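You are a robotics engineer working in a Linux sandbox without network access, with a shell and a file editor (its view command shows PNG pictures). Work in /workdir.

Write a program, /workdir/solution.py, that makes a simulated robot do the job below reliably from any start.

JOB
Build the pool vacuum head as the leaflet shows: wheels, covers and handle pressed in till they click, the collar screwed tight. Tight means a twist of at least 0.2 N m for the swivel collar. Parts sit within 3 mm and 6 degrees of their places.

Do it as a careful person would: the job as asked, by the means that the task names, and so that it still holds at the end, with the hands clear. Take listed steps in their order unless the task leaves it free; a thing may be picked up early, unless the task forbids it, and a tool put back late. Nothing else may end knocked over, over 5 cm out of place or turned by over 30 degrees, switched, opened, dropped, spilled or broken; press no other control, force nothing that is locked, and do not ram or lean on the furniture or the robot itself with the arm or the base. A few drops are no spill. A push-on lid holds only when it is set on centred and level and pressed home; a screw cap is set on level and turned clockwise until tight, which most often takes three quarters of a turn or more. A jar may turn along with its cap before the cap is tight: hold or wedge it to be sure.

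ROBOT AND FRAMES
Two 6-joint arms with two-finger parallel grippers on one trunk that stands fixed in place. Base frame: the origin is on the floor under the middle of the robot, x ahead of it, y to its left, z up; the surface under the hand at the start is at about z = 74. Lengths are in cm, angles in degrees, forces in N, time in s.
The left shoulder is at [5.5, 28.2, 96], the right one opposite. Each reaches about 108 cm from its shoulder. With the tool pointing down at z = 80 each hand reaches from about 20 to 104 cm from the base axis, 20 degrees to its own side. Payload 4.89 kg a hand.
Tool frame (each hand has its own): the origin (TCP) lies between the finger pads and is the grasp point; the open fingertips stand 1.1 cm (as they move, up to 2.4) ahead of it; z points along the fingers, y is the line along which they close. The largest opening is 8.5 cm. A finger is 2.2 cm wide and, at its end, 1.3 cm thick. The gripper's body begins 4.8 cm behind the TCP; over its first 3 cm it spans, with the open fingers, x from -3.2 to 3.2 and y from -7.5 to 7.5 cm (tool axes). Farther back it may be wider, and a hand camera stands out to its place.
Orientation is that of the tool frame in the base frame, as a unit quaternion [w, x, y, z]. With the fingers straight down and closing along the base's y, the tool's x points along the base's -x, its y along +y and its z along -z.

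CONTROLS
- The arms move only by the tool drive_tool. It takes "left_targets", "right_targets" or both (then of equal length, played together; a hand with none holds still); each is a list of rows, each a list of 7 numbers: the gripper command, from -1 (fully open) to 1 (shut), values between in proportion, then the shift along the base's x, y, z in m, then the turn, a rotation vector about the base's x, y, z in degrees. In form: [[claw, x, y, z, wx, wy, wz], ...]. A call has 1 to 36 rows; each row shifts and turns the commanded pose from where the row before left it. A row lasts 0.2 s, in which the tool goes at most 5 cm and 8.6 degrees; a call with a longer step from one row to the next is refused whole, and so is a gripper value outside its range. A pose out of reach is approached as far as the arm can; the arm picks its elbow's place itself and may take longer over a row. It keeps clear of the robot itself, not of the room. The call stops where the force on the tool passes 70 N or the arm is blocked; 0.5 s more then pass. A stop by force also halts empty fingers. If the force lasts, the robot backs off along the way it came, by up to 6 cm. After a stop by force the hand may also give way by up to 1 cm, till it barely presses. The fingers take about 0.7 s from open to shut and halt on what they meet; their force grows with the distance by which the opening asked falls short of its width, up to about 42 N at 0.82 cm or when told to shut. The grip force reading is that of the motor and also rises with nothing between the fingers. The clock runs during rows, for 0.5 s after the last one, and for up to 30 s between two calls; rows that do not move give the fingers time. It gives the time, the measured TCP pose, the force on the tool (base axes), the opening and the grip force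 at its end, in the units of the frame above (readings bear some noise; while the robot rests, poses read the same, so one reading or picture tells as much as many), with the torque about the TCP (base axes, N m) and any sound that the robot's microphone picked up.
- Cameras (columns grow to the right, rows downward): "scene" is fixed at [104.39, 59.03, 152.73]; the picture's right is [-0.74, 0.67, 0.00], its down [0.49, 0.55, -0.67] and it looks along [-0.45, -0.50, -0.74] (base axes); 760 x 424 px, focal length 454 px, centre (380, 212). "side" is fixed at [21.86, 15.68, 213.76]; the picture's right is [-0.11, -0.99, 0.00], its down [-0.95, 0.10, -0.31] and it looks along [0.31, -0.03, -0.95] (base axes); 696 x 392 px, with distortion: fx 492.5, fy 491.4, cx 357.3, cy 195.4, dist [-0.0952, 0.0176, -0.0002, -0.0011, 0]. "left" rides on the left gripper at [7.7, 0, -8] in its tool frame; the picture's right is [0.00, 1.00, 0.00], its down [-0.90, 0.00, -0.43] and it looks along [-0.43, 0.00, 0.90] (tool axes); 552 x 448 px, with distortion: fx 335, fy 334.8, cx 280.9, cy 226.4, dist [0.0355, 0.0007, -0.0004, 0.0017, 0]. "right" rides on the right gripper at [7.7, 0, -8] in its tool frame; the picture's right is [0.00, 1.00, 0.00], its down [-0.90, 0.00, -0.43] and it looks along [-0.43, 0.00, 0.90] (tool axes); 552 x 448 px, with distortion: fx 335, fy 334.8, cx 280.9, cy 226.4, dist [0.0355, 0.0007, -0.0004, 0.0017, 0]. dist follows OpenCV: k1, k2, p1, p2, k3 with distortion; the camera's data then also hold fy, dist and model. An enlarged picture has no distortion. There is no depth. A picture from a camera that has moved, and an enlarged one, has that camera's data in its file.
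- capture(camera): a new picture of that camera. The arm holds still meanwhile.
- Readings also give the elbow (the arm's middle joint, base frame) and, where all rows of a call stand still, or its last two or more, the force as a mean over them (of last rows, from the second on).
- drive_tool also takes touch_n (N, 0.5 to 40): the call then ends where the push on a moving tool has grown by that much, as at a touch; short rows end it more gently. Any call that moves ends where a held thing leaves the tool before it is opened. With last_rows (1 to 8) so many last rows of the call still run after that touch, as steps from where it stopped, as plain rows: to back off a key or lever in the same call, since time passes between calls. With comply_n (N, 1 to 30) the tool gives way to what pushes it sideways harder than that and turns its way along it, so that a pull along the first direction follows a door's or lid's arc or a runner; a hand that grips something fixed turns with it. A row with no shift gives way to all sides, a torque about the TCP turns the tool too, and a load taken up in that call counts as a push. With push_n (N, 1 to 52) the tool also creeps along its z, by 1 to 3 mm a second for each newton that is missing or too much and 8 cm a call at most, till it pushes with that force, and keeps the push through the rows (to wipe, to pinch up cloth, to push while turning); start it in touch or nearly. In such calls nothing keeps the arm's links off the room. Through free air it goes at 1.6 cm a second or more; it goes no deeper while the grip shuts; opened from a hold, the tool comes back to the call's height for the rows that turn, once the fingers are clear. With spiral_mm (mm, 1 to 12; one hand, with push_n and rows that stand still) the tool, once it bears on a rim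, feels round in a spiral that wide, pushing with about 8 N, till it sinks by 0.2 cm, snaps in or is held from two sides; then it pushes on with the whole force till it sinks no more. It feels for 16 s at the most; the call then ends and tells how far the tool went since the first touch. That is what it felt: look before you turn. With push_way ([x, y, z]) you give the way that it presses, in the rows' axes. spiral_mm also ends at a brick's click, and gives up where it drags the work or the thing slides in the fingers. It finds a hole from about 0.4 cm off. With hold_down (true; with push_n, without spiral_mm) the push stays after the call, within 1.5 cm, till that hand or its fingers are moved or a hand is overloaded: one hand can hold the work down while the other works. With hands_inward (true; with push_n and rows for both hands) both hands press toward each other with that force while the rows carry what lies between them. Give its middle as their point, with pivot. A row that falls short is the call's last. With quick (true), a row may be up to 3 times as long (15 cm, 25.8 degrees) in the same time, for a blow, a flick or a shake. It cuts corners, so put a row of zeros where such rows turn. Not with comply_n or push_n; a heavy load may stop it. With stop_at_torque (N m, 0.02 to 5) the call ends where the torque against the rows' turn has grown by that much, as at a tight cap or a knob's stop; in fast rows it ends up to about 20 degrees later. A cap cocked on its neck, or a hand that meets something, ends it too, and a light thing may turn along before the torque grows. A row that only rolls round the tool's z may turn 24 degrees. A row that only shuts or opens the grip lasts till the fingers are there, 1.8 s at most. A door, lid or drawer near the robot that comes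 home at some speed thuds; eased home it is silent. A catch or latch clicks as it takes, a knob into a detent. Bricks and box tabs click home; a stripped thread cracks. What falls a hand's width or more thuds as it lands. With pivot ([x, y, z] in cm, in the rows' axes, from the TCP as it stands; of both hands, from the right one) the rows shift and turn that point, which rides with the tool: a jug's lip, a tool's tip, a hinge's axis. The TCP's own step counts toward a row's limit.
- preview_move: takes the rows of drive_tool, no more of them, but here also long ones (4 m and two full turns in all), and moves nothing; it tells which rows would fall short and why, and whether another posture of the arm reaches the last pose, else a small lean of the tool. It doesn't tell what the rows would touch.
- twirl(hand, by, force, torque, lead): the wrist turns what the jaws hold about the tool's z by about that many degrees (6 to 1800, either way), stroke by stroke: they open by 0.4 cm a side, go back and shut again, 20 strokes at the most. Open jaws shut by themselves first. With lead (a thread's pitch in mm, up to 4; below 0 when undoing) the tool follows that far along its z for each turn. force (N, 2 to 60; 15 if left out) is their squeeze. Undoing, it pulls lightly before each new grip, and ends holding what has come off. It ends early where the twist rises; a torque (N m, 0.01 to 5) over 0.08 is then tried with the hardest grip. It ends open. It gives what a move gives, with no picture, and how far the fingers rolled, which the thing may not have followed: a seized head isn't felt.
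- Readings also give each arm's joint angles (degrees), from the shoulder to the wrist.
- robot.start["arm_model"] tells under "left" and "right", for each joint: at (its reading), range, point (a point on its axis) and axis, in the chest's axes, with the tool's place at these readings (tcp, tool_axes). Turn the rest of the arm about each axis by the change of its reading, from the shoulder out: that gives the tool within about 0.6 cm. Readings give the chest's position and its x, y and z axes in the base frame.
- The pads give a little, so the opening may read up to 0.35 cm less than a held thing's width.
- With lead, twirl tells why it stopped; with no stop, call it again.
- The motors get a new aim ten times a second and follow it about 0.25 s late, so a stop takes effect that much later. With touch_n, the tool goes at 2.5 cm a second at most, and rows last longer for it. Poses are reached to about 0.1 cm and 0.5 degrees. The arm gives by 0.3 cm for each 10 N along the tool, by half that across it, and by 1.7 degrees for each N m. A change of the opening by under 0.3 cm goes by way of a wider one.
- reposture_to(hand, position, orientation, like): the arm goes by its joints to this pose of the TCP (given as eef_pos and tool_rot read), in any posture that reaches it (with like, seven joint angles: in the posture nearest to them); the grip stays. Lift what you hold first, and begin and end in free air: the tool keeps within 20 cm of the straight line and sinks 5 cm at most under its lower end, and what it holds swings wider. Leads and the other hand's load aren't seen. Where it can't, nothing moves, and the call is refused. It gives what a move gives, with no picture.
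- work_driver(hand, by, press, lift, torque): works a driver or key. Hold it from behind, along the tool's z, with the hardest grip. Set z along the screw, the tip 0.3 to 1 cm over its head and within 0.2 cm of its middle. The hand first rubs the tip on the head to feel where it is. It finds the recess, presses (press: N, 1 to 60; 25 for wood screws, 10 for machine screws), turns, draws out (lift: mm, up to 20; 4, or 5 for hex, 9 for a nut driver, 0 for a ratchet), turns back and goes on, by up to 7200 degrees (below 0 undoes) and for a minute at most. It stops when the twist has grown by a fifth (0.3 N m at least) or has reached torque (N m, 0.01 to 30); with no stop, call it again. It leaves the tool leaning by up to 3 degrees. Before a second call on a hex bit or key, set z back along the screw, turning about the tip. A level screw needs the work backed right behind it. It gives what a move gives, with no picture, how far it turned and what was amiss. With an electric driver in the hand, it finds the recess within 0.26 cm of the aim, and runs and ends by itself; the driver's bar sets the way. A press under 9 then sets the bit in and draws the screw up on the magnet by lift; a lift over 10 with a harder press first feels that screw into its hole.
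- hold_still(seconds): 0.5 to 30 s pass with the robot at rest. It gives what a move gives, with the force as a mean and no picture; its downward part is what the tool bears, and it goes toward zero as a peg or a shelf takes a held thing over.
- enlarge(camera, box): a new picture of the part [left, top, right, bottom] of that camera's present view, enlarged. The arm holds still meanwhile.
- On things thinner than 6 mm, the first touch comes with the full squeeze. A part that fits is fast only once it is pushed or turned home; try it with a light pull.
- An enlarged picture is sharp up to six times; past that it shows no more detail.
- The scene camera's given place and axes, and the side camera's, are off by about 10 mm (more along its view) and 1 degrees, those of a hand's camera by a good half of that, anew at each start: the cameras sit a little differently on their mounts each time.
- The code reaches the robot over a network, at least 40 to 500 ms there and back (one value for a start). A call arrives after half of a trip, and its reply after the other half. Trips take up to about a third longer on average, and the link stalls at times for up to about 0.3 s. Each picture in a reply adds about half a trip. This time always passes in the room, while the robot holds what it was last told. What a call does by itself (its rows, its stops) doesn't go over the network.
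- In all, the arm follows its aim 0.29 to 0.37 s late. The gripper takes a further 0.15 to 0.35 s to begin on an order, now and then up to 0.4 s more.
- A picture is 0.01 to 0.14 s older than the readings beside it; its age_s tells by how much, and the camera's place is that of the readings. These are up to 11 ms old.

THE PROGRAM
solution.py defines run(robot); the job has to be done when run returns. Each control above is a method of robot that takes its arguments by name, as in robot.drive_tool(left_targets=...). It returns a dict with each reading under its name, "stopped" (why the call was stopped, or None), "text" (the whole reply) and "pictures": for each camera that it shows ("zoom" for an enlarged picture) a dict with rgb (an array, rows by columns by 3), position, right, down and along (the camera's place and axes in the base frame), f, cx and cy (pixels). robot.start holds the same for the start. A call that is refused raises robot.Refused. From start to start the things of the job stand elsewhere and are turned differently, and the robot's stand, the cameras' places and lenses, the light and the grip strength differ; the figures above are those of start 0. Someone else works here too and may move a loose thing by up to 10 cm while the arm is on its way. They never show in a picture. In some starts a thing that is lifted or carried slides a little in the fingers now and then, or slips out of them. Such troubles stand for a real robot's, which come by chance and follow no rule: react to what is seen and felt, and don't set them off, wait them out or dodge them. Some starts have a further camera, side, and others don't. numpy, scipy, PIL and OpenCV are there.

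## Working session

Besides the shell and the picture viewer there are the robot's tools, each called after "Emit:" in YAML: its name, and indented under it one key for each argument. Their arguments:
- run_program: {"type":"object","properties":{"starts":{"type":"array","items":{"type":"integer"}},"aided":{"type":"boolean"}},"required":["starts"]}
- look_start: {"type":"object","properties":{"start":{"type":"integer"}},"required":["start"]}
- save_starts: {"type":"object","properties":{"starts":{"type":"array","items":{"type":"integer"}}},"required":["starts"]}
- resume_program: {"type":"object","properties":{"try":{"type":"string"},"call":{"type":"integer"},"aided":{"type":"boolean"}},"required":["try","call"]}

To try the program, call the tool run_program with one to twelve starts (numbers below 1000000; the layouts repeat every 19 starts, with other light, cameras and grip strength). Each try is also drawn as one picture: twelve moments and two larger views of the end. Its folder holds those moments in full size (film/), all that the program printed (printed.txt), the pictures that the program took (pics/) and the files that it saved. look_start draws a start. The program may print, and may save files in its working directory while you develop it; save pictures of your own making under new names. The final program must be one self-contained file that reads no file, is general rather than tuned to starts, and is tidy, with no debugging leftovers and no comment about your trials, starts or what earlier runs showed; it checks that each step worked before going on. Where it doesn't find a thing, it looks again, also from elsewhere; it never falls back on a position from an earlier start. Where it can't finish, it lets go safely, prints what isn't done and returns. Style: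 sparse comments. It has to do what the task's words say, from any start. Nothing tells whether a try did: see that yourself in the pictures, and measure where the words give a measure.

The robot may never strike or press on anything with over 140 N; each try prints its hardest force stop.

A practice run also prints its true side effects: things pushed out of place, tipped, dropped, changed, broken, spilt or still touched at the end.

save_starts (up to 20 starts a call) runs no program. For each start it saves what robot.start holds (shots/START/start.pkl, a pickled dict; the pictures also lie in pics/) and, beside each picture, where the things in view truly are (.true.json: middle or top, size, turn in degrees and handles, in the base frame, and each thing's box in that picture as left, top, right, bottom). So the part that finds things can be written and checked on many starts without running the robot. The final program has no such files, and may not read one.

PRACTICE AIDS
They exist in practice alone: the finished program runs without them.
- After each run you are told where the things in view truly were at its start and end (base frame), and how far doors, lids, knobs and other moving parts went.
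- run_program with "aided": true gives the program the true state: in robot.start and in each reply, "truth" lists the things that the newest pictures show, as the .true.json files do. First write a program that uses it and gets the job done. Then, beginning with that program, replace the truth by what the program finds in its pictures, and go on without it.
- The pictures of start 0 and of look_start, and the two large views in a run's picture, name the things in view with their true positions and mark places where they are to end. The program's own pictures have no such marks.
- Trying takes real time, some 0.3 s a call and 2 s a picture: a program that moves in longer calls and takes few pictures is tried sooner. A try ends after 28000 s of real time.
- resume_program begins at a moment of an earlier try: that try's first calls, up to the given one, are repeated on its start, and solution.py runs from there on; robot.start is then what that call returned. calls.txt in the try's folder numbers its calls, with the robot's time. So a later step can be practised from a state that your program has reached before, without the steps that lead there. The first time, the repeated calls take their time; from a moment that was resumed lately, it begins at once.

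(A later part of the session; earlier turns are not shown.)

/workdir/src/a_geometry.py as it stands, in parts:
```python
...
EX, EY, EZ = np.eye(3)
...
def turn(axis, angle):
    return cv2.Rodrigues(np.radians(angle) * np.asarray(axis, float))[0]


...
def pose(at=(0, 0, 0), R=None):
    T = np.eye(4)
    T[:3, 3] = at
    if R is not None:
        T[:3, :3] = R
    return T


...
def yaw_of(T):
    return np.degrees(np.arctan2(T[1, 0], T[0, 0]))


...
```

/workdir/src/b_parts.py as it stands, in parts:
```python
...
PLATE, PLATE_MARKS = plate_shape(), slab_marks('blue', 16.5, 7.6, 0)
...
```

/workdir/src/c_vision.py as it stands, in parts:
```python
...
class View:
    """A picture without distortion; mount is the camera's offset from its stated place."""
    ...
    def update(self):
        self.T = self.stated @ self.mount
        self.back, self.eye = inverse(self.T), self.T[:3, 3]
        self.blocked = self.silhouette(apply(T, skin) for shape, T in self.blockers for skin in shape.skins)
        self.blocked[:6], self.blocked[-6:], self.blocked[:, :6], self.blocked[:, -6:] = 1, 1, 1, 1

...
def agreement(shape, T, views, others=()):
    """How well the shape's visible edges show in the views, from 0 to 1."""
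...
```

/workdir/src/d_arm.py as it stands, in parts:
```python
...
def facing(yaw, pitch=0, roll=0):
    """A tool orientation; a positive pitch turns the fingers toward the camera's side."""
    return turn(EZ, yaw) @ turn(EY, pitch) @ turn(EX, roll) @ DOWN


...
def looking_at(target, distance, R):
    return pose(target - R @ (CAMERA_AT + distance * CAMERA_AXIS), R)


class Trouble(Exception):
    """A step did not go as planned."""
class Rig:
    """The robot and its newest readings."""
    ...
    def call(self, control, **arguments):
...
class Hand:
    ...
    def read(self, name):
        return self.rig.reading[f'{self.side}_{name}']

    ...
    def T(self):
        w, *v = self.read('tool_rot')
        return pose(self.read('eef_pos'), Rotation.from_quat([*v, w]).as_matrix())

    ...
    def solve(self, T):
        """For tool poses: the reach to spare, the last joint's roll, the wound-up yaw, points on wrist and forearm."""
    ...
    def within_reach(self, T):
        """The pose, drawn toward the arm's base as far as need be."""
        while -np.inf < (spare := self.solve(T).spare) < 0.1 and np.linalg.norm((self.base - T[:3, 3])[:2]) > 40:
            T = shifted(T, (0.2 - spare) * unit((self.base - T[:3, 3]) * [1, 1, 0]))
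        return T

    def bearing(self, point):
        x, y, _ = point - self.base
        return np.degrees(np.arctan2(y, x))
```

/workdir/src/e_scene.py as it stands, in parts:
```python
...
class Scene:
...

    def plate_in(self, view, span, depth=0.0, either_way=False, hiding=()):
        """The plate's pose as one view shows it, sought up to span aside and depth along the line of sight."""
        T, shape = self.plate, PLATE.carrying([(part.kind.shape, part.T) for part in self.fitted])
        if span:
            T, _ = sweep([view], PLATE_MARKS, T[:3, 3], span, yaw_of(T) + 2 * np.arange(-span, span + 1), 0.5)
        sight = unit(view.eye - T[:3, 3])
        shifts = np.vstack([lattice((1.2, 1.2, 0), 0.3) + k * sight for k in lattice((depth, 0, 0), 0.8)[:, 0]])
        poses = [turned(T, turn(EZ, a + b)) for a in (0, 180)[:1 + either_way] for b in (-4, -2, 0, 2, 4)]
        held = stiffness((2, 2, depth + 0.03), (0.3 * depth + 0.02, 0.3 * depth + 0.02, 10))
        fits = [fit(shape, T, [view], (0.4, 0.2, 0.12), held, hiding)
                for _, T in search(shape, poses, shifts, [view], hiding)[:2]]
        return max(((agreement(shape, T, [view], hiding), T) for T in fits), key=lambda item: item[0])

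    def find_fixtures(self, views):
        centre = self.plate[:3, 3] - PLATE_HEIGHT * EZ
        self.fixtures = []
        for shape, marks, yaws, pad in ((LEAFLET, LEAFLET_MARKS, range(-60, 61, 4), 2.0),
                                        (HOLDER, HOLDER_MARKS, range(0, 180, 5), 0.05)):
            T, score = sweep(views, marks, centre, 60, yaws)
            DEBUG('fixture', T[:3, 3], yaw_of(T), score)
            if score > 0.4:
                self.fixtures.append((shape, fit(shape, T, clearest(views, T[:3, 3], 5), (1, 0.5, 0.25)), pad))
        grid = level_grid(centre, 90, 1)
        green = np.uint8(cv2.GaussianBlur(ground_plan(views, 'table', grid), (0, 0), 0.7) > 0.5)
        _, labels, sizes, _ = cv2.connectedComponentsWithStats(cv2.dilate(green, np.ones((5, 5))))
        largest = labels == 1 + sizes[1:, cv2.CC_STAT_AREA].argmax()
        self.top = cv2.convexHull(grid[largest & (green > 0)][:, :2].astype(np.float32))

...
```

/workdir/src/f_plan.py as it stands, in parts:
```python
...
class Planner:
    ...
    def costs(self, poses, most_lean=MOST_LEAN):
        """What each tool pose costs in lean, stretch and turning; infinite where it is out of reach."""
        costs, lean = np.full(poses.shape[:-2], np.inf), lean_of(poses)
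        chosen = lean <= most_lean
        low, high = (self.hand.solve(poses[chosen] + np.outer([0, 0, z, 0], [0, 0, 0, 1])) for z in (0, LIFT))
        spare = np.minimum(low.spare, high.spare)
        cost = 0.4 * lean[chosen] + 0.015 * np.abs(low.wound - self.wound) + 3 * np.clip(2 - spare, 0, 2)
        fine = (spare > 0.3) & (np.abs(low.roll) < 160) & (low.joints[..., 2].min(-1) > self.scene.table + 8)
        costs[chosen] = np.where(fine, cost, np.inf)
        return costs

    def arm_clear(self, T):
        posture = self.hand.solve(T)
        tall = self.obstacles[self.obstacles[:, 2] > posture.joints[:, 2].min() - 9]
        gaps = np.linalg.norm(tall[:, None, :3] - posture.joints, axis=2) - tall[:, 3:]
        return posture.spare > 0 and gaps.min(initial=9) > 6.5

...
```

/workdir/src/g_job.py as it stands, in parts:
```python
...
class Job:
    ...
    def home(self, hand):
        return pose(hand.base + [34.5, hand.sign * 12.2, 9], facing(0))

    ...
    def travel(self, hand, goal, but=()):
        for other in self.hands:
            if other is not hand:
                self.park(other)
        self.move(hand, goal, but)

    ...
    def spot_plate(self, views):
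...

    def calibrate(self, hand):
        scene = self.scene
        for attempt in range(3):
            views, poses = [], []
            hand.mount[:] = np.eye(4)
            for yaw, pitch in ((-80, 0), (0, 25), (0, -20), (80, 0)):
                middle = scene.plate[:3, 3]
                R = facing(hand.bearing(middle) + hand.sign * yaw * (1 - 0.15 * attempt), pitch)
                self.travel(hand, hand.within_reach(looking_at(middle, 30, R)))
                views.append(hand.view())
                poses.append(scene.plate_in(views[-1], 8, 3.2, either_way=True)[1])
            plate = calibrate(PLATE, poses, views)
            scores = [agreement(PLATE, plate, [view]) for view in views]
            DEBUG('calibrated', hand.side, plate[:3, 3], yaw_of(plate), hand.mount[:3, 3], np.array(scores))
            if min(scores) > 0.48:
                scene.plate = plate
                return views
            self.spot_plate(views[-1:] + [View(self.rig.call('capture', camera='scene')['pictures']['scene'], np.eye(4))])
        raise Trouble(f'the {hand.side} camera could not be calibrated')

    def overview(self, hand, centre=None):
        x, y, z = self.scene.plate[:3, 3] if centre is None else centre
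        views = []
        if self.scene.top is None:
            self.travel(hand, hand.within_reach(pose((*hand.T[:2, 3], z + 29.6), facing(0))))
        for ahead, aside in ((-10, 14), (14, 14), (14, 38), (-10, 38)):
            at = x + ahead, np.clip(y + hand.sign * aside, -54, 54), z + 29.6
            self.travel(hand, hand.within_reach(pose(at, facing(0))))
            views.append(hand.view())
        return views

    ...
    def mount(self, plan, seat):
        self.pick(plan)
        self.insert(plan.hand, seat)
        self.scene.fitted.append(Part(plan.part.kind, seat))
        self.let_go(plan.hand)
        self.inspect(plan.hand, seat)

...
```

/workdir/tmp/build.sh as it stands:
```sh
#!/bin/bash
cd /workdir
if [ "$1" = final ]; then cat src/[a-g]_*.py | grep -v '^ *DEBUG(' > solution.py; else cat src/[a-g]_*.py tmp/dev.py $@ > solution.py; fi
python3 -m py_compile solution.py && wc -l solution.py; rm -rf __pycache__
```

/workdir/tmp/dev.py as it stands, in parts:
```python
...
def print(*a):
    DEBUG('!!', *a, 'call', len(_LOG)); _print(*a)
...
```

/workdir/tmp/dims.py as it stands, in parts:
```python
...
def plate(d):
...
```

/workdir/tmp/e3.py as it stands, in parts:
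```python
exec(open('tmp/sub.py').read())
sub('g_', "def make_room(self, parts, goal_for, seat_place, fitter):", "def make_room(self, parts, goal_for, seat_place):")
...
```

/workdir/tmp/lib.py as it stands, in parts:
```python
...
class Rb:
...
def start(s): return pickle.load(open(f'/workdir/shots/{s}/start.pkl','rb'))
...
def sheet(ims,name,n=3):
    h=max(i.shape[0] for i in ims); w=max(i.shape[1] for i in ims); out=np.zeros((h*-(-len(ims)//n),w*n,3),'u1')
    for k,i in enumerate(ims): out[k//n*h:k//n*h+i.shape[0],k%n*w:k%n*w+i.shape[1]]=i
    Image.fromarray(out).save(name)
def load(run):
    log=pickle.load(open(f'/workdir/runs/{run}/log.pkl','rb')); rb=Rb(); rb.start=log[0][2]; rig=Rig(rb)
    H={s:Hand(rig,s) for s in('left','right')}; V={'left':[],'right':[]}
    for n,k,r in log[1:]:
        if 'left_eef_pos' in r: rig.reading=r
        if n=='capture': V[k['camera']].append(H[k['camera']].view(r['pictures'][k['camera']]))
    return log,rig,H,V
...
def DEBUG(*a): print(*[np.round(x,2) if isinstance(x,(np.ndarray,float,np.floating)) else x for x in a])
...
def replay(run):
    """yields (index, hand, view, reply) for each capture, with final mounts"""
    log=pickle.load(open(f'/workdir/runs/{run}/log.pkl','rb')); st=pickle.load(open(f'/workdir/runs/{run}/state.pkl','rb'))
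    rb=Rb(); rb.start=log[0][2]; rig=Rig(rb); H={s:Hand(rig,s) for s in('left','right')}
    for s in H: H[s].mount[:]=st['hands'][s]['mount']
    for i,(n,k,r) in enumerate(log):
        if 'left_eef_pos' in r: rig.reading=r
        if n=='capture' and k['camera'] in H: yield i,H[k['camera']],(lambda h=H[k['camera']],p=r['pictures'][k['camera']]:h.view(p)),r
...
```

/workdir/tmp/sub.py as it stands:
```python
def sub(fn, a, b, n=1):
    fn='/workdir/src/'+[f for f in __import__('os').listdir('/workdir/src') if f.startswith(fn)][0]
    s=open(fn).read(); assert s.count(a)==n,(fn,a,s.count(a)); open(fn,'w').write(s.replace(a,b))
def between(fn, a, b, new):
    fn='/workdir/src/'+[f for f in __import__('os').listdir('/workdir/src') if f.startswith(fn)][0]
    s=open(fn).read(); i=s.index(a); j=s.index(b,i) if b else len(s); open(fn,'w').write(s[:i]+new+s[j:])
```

View /workdir/tmp/a.png

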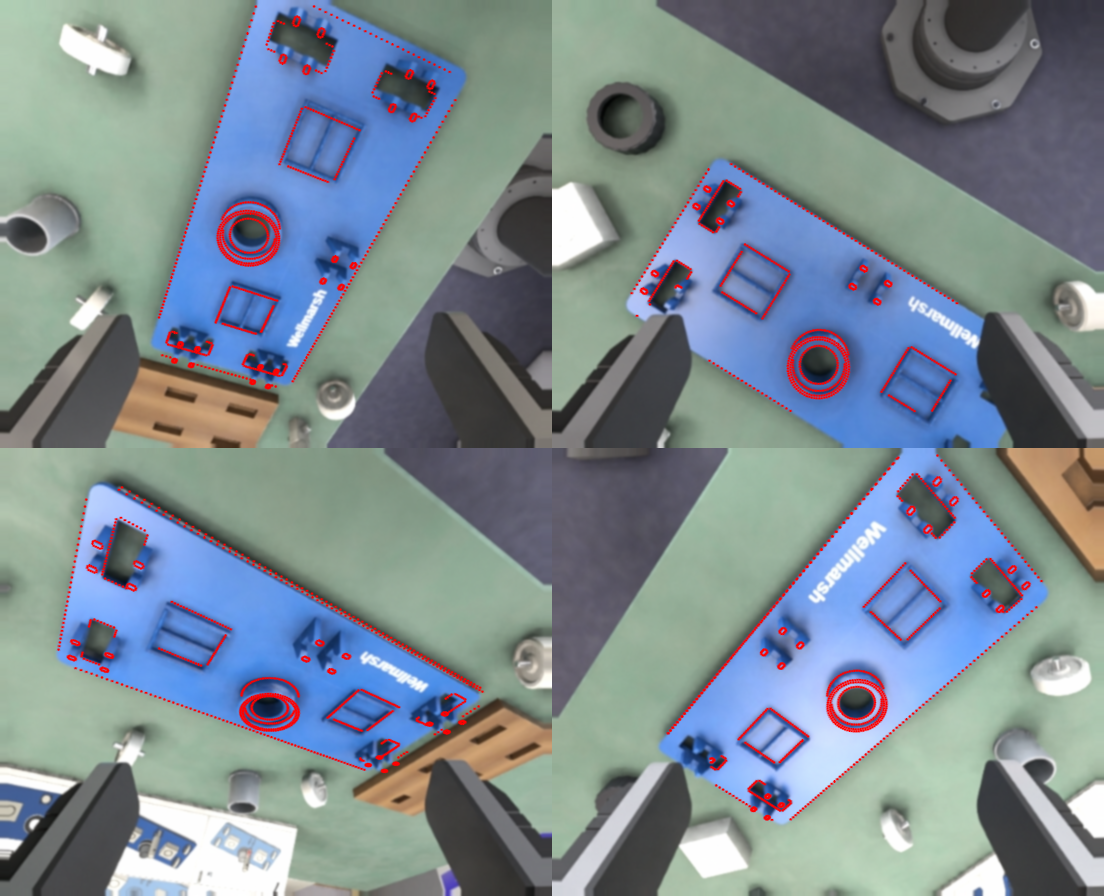

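```bash
cd /workdir; python3 - <<'EOF'
exec(open('tmp/lib.py').read())
log=pickle.load(open('runs/013_start6/log.pkl','rb')); st=pickle.load(open('runs/013_start6/state.pkl','rb'))
rb=Rb(); rb.start=log[0][2]; rig=Rig(rb); h=Hand(rig,'left')
print([(n,T[:3,3].round(1),round(yaw_of(T))) for n,T,p in st['fixtures']])
for i in (78,79,80,82,83,84,86,87):
    rig.reading=log[i][2]; print(i,h.T[:3,3],'z',h.T[:3,2].round(2),'x',h.T[:3,0].round(2)); print(h.solve(h.T).joints.round(1).tolist()); print([l for l in log[i][2]['text'].split('\n') if 'leant' in l or 'hardest' in l or 'blocked' in l])
print(np.round(log[79][1]['left_targets'],3))
EOF
grep -l "leant" runs/*/calls.txt 2>/dev/null; python3 - <<'EOF'
import pickle,glob
for f in sorted(glob.glob('/workdir/runs/01[23]*/log.pkl')):
    log=pickle.load(open(f,'rb')); ls=[(i,l) for i,(n,k,r) in enumerate(log) for l in r.get('text','').split('\n') if 'leant' in l]
    last=[l for n,k,r in log for l in r.get('text','').split('\n') if 'hardest' in l][-1:]
    print(f.split('/')[-2],ls[:6],last)
EOF
ls runs/013_start6/pics | grep png | sed -n 28,40p; ls runs/013_start6/film
```

```text
[('LEAFLET', array([102.3,  -9.4,  74. ]), 1), ('HOLDER', array([78.8, 21. , 74. ]), 90)]
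78 [91.58 31.   76.93] z [-0.    0.02 -1.  ] x [ 0.   -1.   -0.02]
[[91.6, 30.6, 101.1], [81.6, 30.4, 101.1], [81.4, 37.1, 101.1], [81.3, 43.8, 101.1], [70.0, 43.5, 102.4]]
[]
79 [75.26 40.89 90.41] z [ 0.   -0.78 -0.62] x [-0.01 -0.62  0.78]
[[75.2, 59.9, 105.4], [67.2, 56.1, 110.1], [64.4, 62.2, 110.1], [61.5, 68.2, 110.1], [53.2, 64.3, 110.0]]
['the left wrist leant on something, up to 33 N', 'hardest press of base, trunk or arm so far: 31 N', 'stopped in row 13 (left hand): the arm was blocked; the commanded pose is now the measured one']
80 [72.8  42.54 81.2 ] z [ 0.01 -0.86 -0.51] x [-0.01 -0.51  0.86]
[[72.6, 63.4, 93.5], [65.8, 59.7, 99.8], [62.6, 65.5, 99.8], [59.4, 71.4, 99.8], [51.4, 67.0, 101.2]]
['the left wrist leant on something, up to 10 N', 'hardest press of base, trunk or arm so far: 31 N']
82 [72.82 42.57 78.2 ] z [ 0.   -0.86 -0.51] x [-0.01 -0.51  0.86]
[[72.8, 63.4, 90.4], [66.0, 59.7, 96.8], [62.8, 65.6, 96.8], [59.6, 71.5, 96.8], [51.6, 67.0, 98.7]]
['hardest press of base, trunk or arm so far: 31 N']
83 [71.86 42.14 77.89] z [-0.01 -0.86 -0.5 ] x [-0.01 -0.5   0.86]
[[72.0, 63.0, 90.1], [65.3, 59.3, 96.5], [62.0, 65.2, 96.5], [58.8, 71.1, 96.5], [50.9, 66.7, 98.4]]
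['the left wrist leant on something, up to 71 N', 'hardest press of base, trunk or arm so far: 70 N', 'stopped in row 8 (left hand): the arm was blocked (hand on something outside); the commanded pose is now the measured one']
84 [72.2  42.28 81.28] z [-0.01 -0.86 -0.51] x [-0.01 -0.51  0.86]
[[72.4, 63.2, 93.5], [65.6, 59.5, 99.9], [62.4, 65.3, 99.9], [59.2, 71.2, 99.9], [51.2, 66.8, 101.3]]
['hardest press of base, trunk or arm so far: 70 N']
86 [72.39 42.44 78.24] z [-0.01 -0.87 -0.5 ] x [-0.01 -0.5   0.87]
[[72.6, 63.4, 90.3], [66.0, 59.7, 96.8], [62.7, 65.6, 96.8], [59.5, 71.5, 96.8], [51.5, 67.1, 98.7]]
['hardest press of base, trunk or arm so far: 70 N']
87 [72.56 42.52 76.54] z [-0.01 -0.87 -0.5 ] x [-0.01 -0.5   0.87]
[[72.9, 63.5, 88.6], [66.2, 59.8, 95.1], [63.0, 65.7, 95.1], [59.8, 71.6, 95.1], [51.7, 67.1, 97.3]]
['the left wrist leant on something, up to 5 N', 'hardest press of base, trunk or arm so far: 70 N']
[[ 1.     0.     0.     0.034  0.     0.    -0.   ]
 [ 1.     0.     0.     0.034  0.     0.     0.   ]
 [ 1.     0.     0.     0.034  0.     0.     0.   ]
 [ 1.     0.     0.     0.034  0.     0.     0.   ]
 [ 1.    -0.023  0.015 -0.    -7.624 -0.    -0.007]
 [ 1.    -0.023  0.015 -0.    -7.624 -0.001 -0.007]
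 [ 1.    -0.023  0.015 -0.    -7.624 -0.002 -0.007]
 [ 1.    -0.023  0.015 -0.    -7.624 -0.003 -0.006]
 [ 1.    -0.023  0.015 -0.    -7.624 -0.004 -0.006]
 [ 1.    -0.023  0.015 -0.    -7.624 -0.005 -0.005]
 [ 1.    -0.023  0.015 -0.    -7.624 -0.005 -0.005]
 [ 1.    -0.023  0.015 -0.    -7.624 -0.006 -0.004]
 [ 1.     0.     0.    -0.03   0.     0.    -0.   ]
 [ 1.     0.     0.    -0.03   0.     0.     0.   ]
 [ 1.     0.     0.    -0.03   0.     0.     0.   ]]
012_start0 [] []
012_start1 [] []
012_start18 [] []
012_start2 [] []
012_start3 [] []
012_start5 [] []
013_start10 [] []
013_start11 [] []
013_start12 [] []
013_start13 [] []
013_start18 [] []
013_start4 [] []
013_start6 [(79, 'the left wrist leant on something, up to 33 N'), (80, 'the left wrist leant on something, up to 10 N'), (83, 'the left wrist leant on something, up to 71 N'), (87, 'the left wrist leant on something, up to 5 N')] ['hardest press of base, trunk or arm so far: 70 N']
013_start7 [] []
013_start8 [] []
013_start9 [] []
085_left.png
092_left.png
094_left.png
101_left.png
106_left.png
114_left.png
120_left.png
126_left.png
129_right.png
135_right.png
141_right.png
143_right.png
151_right.png
00_0s.png
01_25s.png
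02_49s.png
03_96s.png
04_126s.png
05_159s.png
06_189s.png
07_242s.png
08_305s.png
09_380s.png
10_448s.png
11_608s.png
```

View /workdir/runs/013_start6/film/06_189s.png

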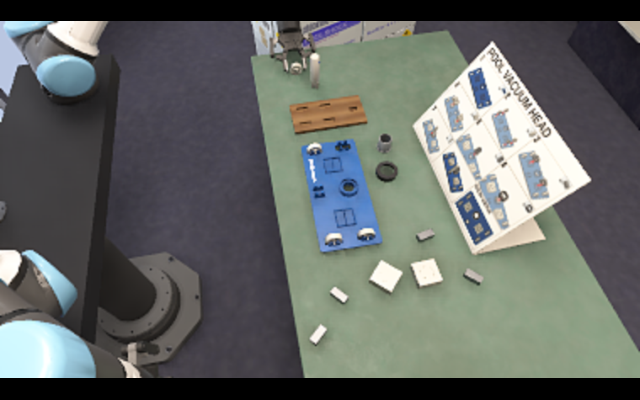

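```bash
cd /workdir; python3 - <<'EOF'
exec(open('tmp/lib.py').read())
ims=[]
for s in range(19):
    st=start(s); im=st['pictures']['scene']['rgb']; im=cv2.resize(im,(456,254),interpolation=cv2.INTER_AREA); cv2.putText(im,str(s),(5,20),0,.7,(255,255,0),2); ims.append(im)
sheet(ims,'tmp/a.png',4)
EOF
```

```text
(no output)
```

View /workdir/tmp/a.png

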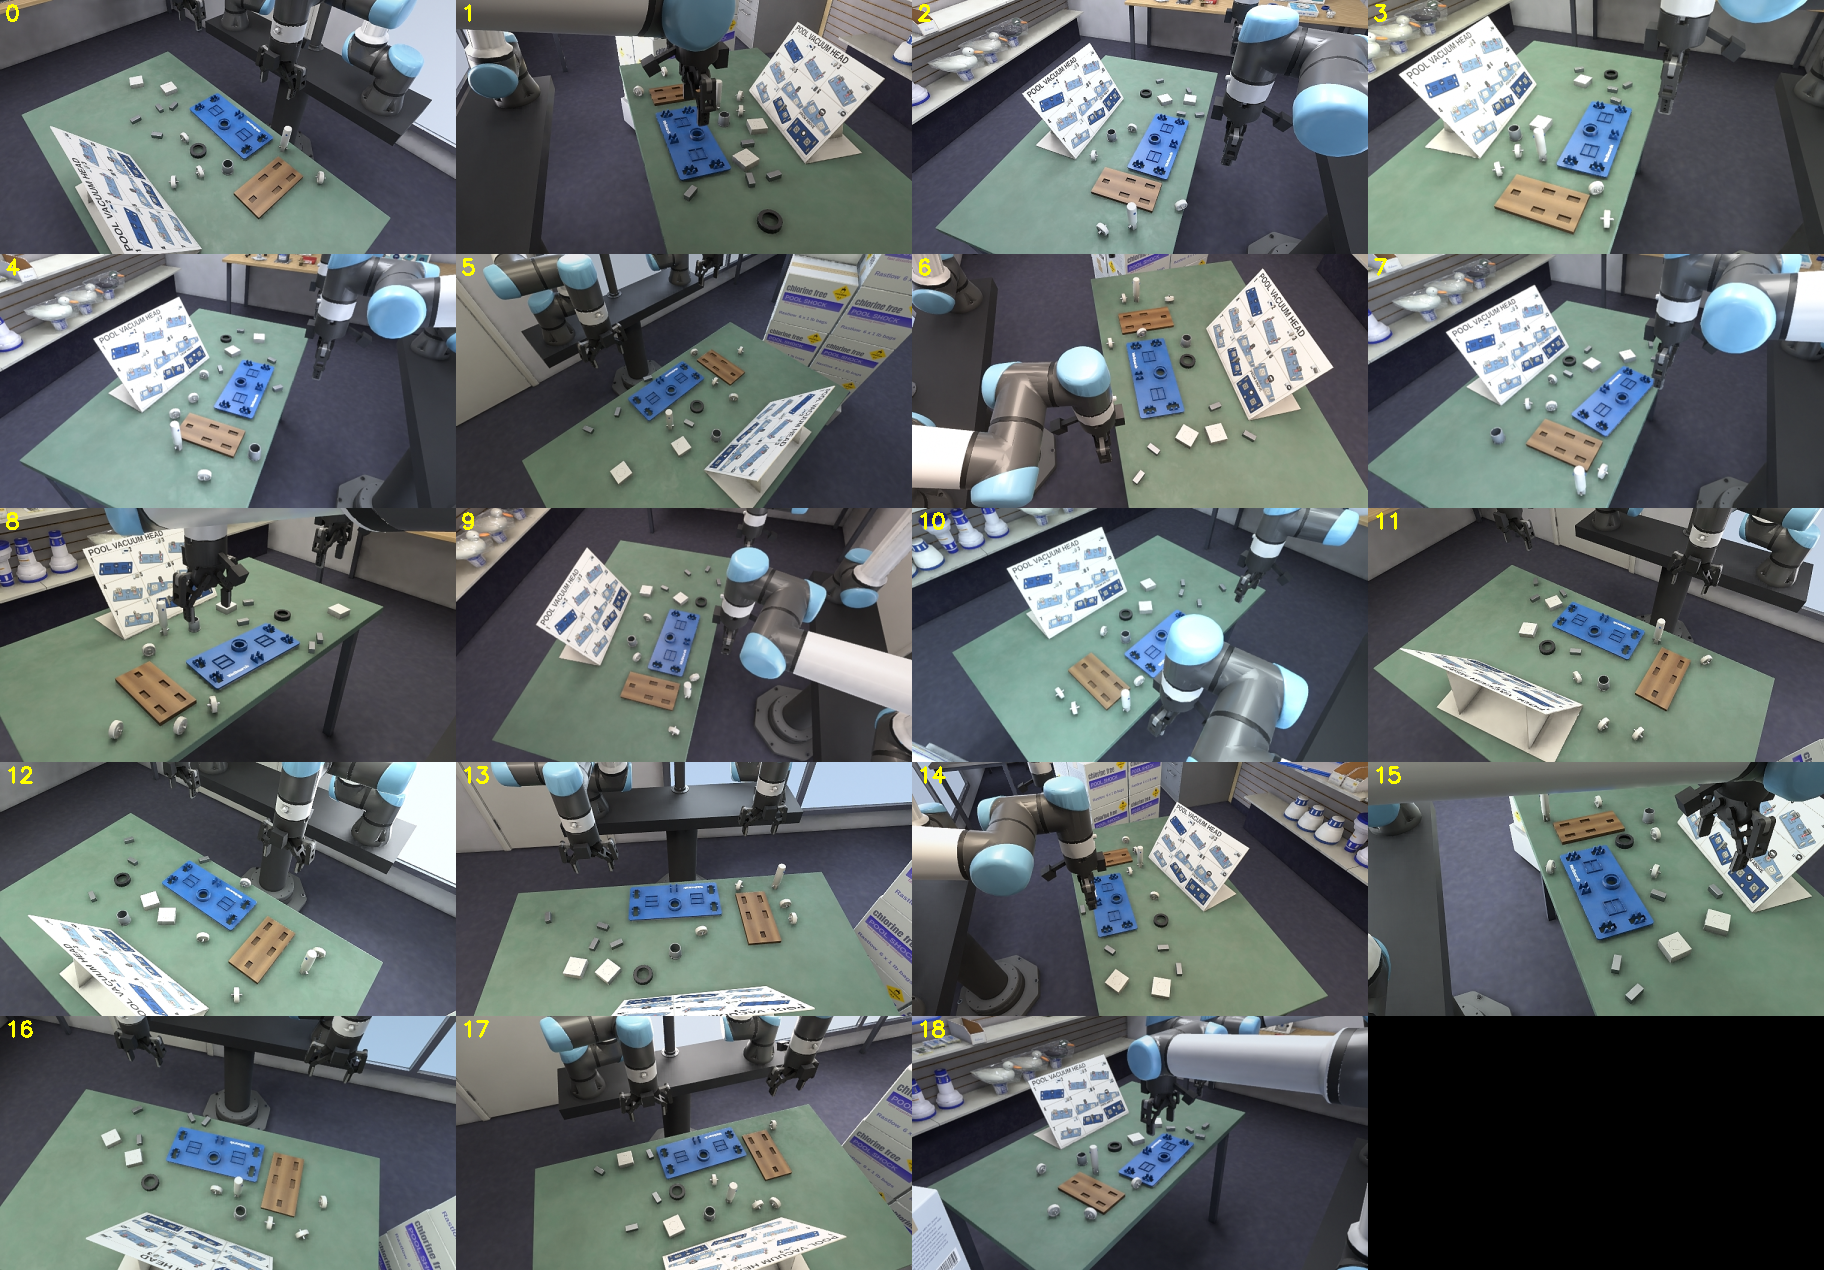

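```bash
cd /workdir; python3 - <<'EOF'
exec(open('tmp/lib.py').read())
for f in sorted(glob.glob('runs/01[23]*/state.pkl')):
    st=pickle.load(open(f,'rb'))
    if st['top'] is None: continue
    r=cv2.minAreaRect(st['top']); b=cv2.boxPoints(r); s=int(f.split('start')[1].split('/')[0])
    log=pickle.load(open(f.replace('state','log'),'rb')); rb=Rb(); rb.start=log[0][2]; rig=Rig(rb); h=Hand(rig,'left'); P=[]
    for n,k,r_ in log:
        if 'left_eef_pos' in r_: rig.reading=r_; P.append(h.solve(h.T).joints)
    P=np.vstack(P); ymax=b[:,1].max(); xmin=b[:,0].min()
    Q=P[P[:,0]>xmin]; q=Q[Q[:,1].argmax()]
    print(f.split('/')[1],'x',xmin.round(),b[:,0].max().round(),'y',b[:,1].min().round(),ymax.round(),'ang',round(r[2],1),'farthest joint rel',(q-[xmin,ymax,0]).round(), [(n[0],(T[:2,3]-[xmin,ymax]).round()) for n,T,p in st['fixtures']])
ims=[]
for s in (5,6,13,14,17,1):
    st=start(s); ims.append(cv2.resize(st['pictures']['scene']['rgb'],(912,509)))
sheet(ims,'tmp/a.png',2)
EOF
```

```text
012_start0 x 44.0 110.0 y -52.0 67.0 ang 90.0 farthest joint rel [ 12. -11. 129.] [('L', array([ 48., -51.])), ('H', array([ 20., -31.]))]
012_start1 x 45.0 113.0 y -52.0 68.0 ang 90.0 farthest joint rel [  3.  -7. 110.] [('L', array([ 46., -58.])), ('H', array([ 19., -32.]))]
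012_start18 x 64.0 133.0 y -61.0 58.0 ang 90.0 farthest joint rel [ 10.  -5. 102.] [('L', array([ 47., -65.])), ('H', array([ 19., -32.]))]
012_start2 x 59.0 128.0 y -66.0 52.0 ang 90.0 farthest joint rel [  9.  -3. 105.] [('L', array([ 42., -58.])), ('H', array([ 20., -31.]))]
012_start3 x 60.0 129.0 y -62.0 57.0 ang 90.0 farthest joint rel [ 13.  -1. 116.] [('L', array([ 46., -60.])), ('H', array([ 19., -31.]))]
012_start5 x 54.0 123.0 y -82.0 37.0 ang 90.0 farthest joint rel [  2.  -1. 110.] [('L', array([ 48., -52.])), ('H', array([ 19., -31.]))]
013_start10 x 60.0 128.0 y -51.0 68.0 ang 90.0 farthest joint rel [ 11.  -8. 110.] [('L', array([ 46., -51.])), ('H', array([ 19., -32.]))]
013_start11 x 55.0 124.0 y -66.0 53.0 ang 90.0 farthest joint rel [ 17. -11. 129.] [('L', array([ 45., -70.])), ('H', array([ 19., -32.]))]
013_start12 x 54.0 123.0 y -53.0 68.0 ang 90.0 farthest joint rel [  4.  -8. 116.] [('L', array([ 46., -54.])), ('H', array([ 20., -32.]))]
013_start13 x 49.0 118.0 y -67.0 52.0 ang -0.0 farthest joint rel [ 12.  -7. 102.] [('L', array([ 45., -56.])), ('H', array([ 19., -32.]))]
013_start18 x 64.0 133.0 y -61.0 58.0 ang 90.0 farthest joint rel [ 12.  -2. 116.] [('L', array([ 47., -65.])), ('H', array([ 19., -32.]))]
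013_start4 x 60.0 129.0 y -52.0 67.0 ang 90.0 farthest joint rel [  0.  -7. 110.] [('L', array([ 43., -50.])), ('H', array([ 19., -31.]))]
013_start6 x 60.0 129.0 y -67.0 52.0 ang 90.0 farthest joint rel [ 0. 19. 95.] [('L', array([ 43., -62.])), ('H', array([ 19., -31.]))]
013_start7 x 55.0 124.0 y -51.0 68.0 ang 90.0 farthest joint rel [ 13.  -9. 129.] [('L', array([ 46., -57.])), ('H', array([ 19., -32.]))]
013_start8 x 54.0 124.0 y -62.0 57.0 ang -0.0 farthest joint rel [  1.  -6. 105.] [('L', array([ 48., -58.])), ('H', array([ 20., -31.]))]
```

View /workdir/tmp/a.png

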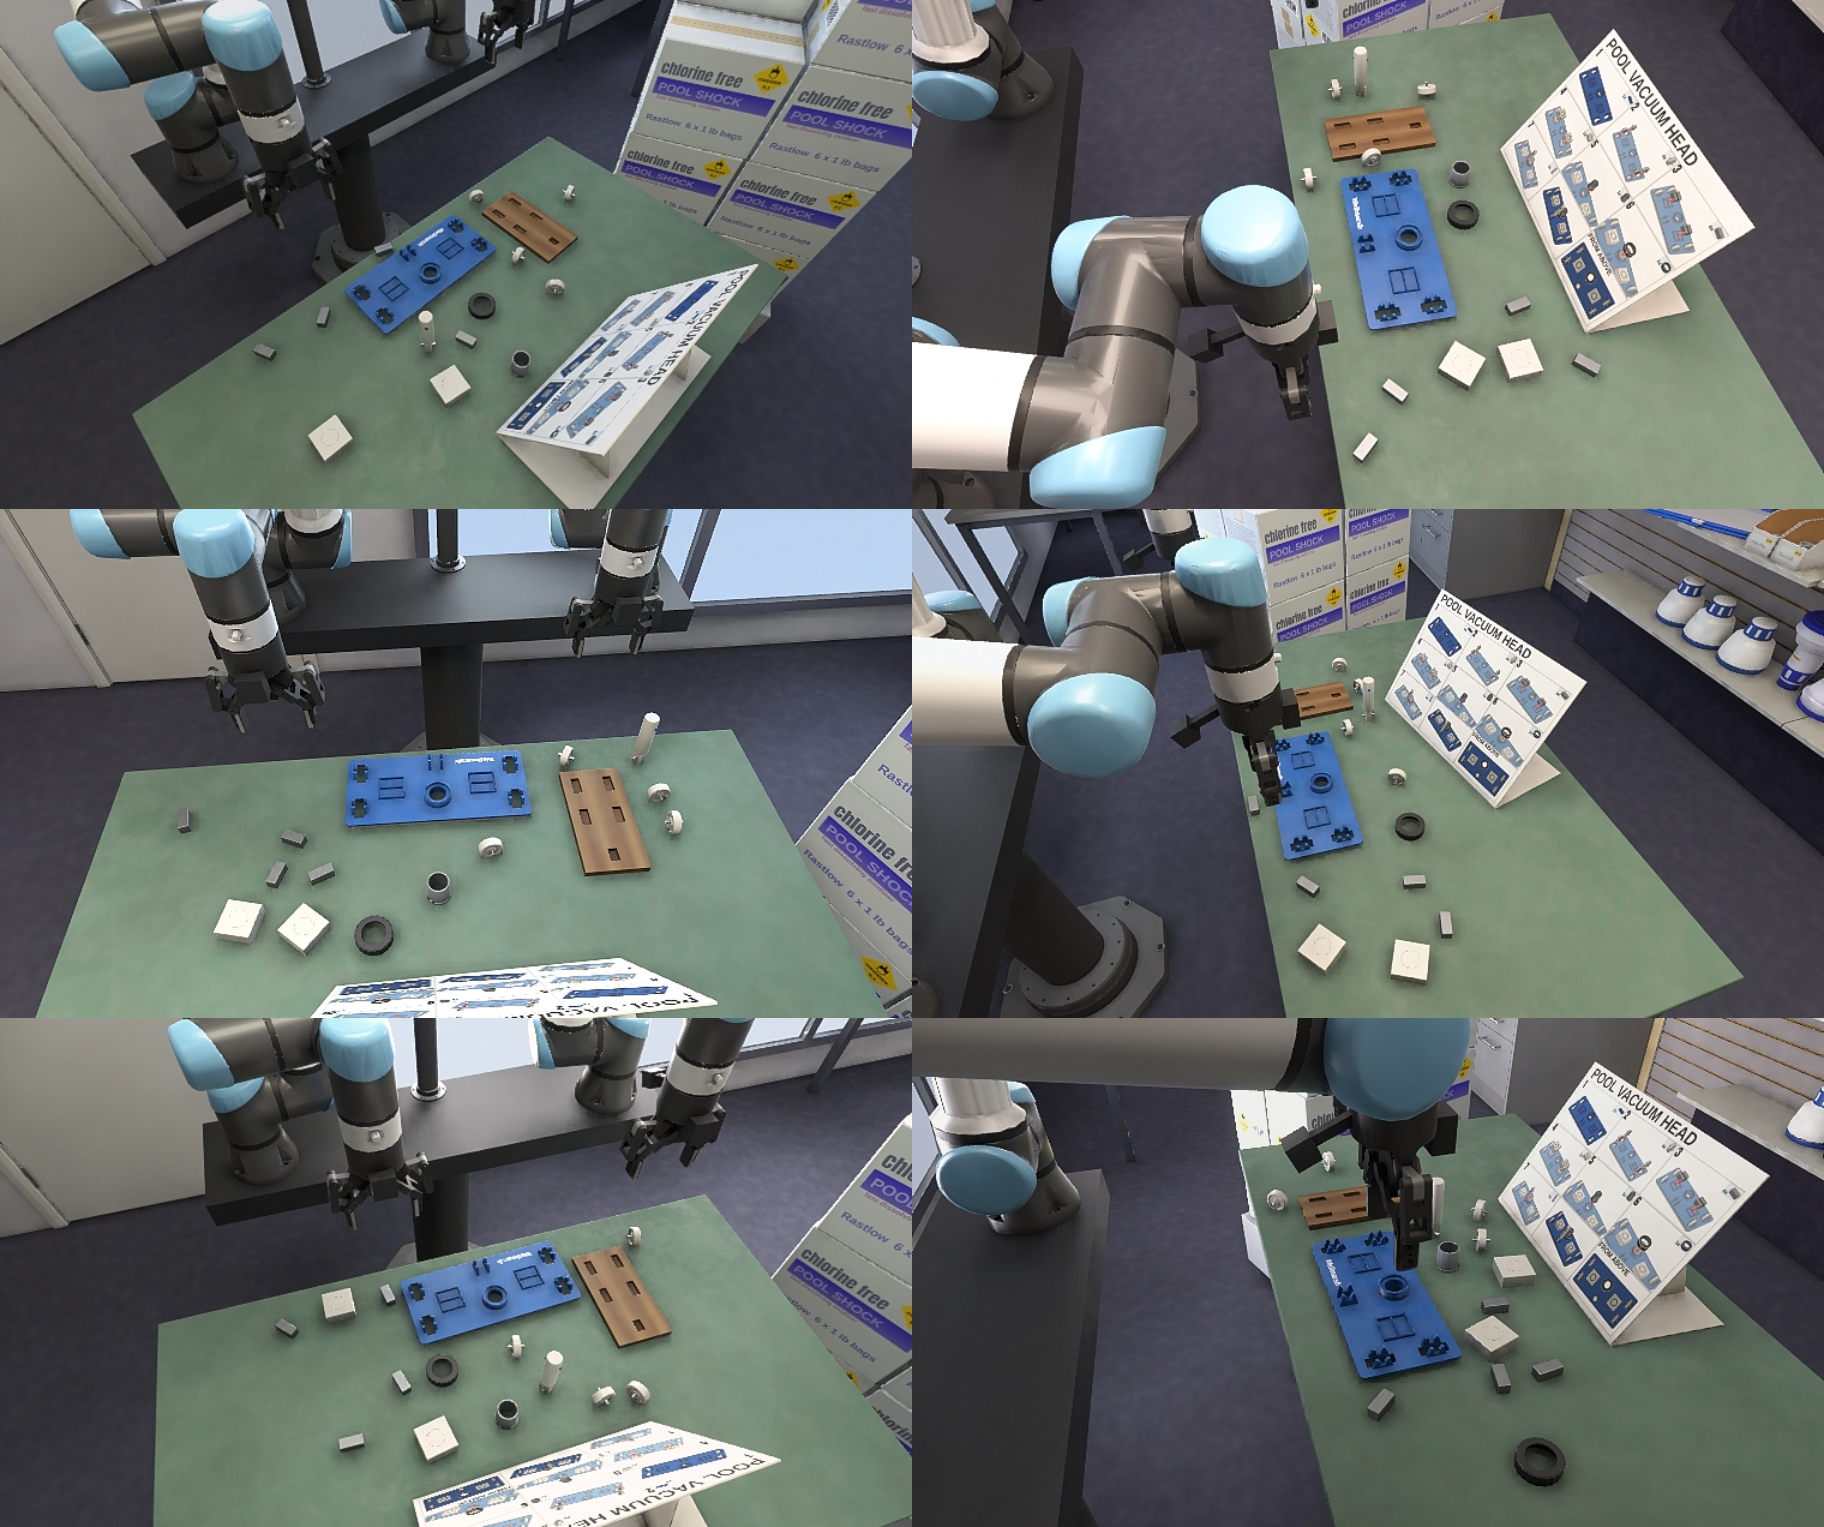

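```bash
cd /workdir; cat > tmp/e4.py <<'EOF'
exec(open('tmp/sub.py').read())
sub('e_', '''    def plate_in(self''', '''    def overhangs(self, points):
        """Whether any of the points juts out past the table's ends, where the room is not known."""
        (near, right), (_, left) = self.top.min(0)[0], self.top.max(0)[0]
        beyond = np.maximum(points[..., 1] - left, right - points[..., 1])
        return (beyond > 3 + 1.5 * np.maximum(near + 12 - points[..., 0], 0)).any(-1)

    def plate_in(self''')
sub('f_', "        costs[chosen] = np.where(fine, cost, np.inf)", "        costs[chosen] = np.where(fine & ~self.scene.overhangs(low.joints), cost, np.inf)")
sub('f_', "return posture.spare > 0 and gaps.min(initial=9) > 6.5", "return posture.spare > 0 and gaps.min(initial=9) > 6.5 and not self.scene.overhangs(posture.joints)")
sub('g_', "hand.base + [34.5,", "hand.base + [32,")
between('g_', "    def calibrate(self, hand):", "    def overview", '''    def calibrate(self, hand):
        scene = self.scene
        for attempt in range(3):
            views = []
            hand.mount[:] = np.eye(4)
            for yaw, pitch in ((-80, 0), (0, 25), (0, -20), (80, 0)):
                middle = scene.plate[:3, 3]
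                R = facing(hand.bearing(middle) + hand.sign * yaw * (1 - 0.15 * attempt), pitch)
                self.travel(hand, hand.within_reach(looking_at(middle, 30, R)))
                views.append(hand.view())
            if scene.calibrate_on(views):
                return views
            self.spot_plate(views[-1:] + [View(self.rig.call('capture', camera='scene')['pictures']['scene'], np.eye(4))])
        raise Trouble(f'the {hand.side} camera could not be calibrated')

''')
sub('e_', '''    def find_fixtures(self''', '''    def calibrate_on(self, views):
        """Fits the plate and the camera's mount to the views, first to those that show it best; True where all agree."""
        for span, depth in ((8, 3.2), (0, 0.8), (0, 0.8)):
            found = [self.plate_in(view, span, depth, either_way=True) for view in views]
            best = max(score for score, _ in found)
            chosen = [(T, view) for (score, T), view in zip(found, views) if score > 0.75 * best]
            self.plate = calibrate(PLATE, *zip(*chosen))
            for view in views:
                view.update()
            scores = [agreement(PLATE, self.plate, [view]) for view in views]
            DEBUG('calibrated', len(chosen), self.plate[:3, 3], yaw_of(self.plate), views[0].mount[:3, 3], np.array(scores))
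            if len(chosen) == len(views) and min(scores) > 0.48:
                return True
        return min(scores) > 0.48

    def find_fixtures(self''')
EOF
python3 tmp/e4.py && tmp/build.sh
cat > tmp/t_c10.py <<'EOF'
exec(open('tmp/lib.py').read())
for run in sys.argv[1:]:
  for side in ('left','right'):
    vs=[]
    for i,h,v,r in replay(run):
        if h.side==side and len(vs)<4: h.mount[:]=np.eye(4); vs.append(v()); rr=r
    sc=Scene(); t=[t for t in rr['truth'] if 'plate' in t['name']][0]; sc.plate=pose([t['centre'][0]+1,t['centre'][1]-1,75.4],turn(EZ,t['yaw']+3))
    print(run,side,sc.calibrate_on(vs),t['centre'],t['yaw'])
EOF
python3 tmp/t_c10.py 013_start9 013_start4 012_start3
```

```text
1761 solution.py
calibrated 4 [75.48  0.94 75.43] -90.19 [0.24 0.58 0.29] [0.72 0.64 0.61 0.68]
013_start9 left True [75.4, 0.9, 75.8] -90.0
calibrated 2 [75.43  1.4  76.93] -89.71 [0.27 0.43 0.17] [0.09 0.69 0.09 0.74]
calibrated 4 [75.44  0.83 75.43] -90.5 [0.02 0.06 1.73] [0.73 0.69 0.63 0.73]
013_start9 right True [75.4, 0.9, 75.8] -90.0
calibrated 4 [75.72  8.04 75.46] -88.49 [-0.47 -0.56  0.2 ] [0.75 0.74 0.66 0.73]
013_start4 left True [75.6, 8.1, 75.8] -89.0
calibrated 4 [75.62  8.03 75.43] -88.47 [-0.09  0.24  1.14] [0.73 0.64 0.61 0.71]
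013_start4 right True [75.6, 8.1, 75.8] -89.0
calibrated 4 [73.69 -2.78 75.41] -88.29 [ 0.08 -0.26  0.87] [0.76 0.74 0.67 0.75]
012_start3 left True [73.7, -2.8, 75.8] -88.0
calibrated 4 [73.65 -2.83 75.46] -88.36 [ 0.07  0.7  -0.74] [0.7  0.7  0.57 0.72]
012_start3 right True [73.7, -2.8, 75.8] -88.0
```

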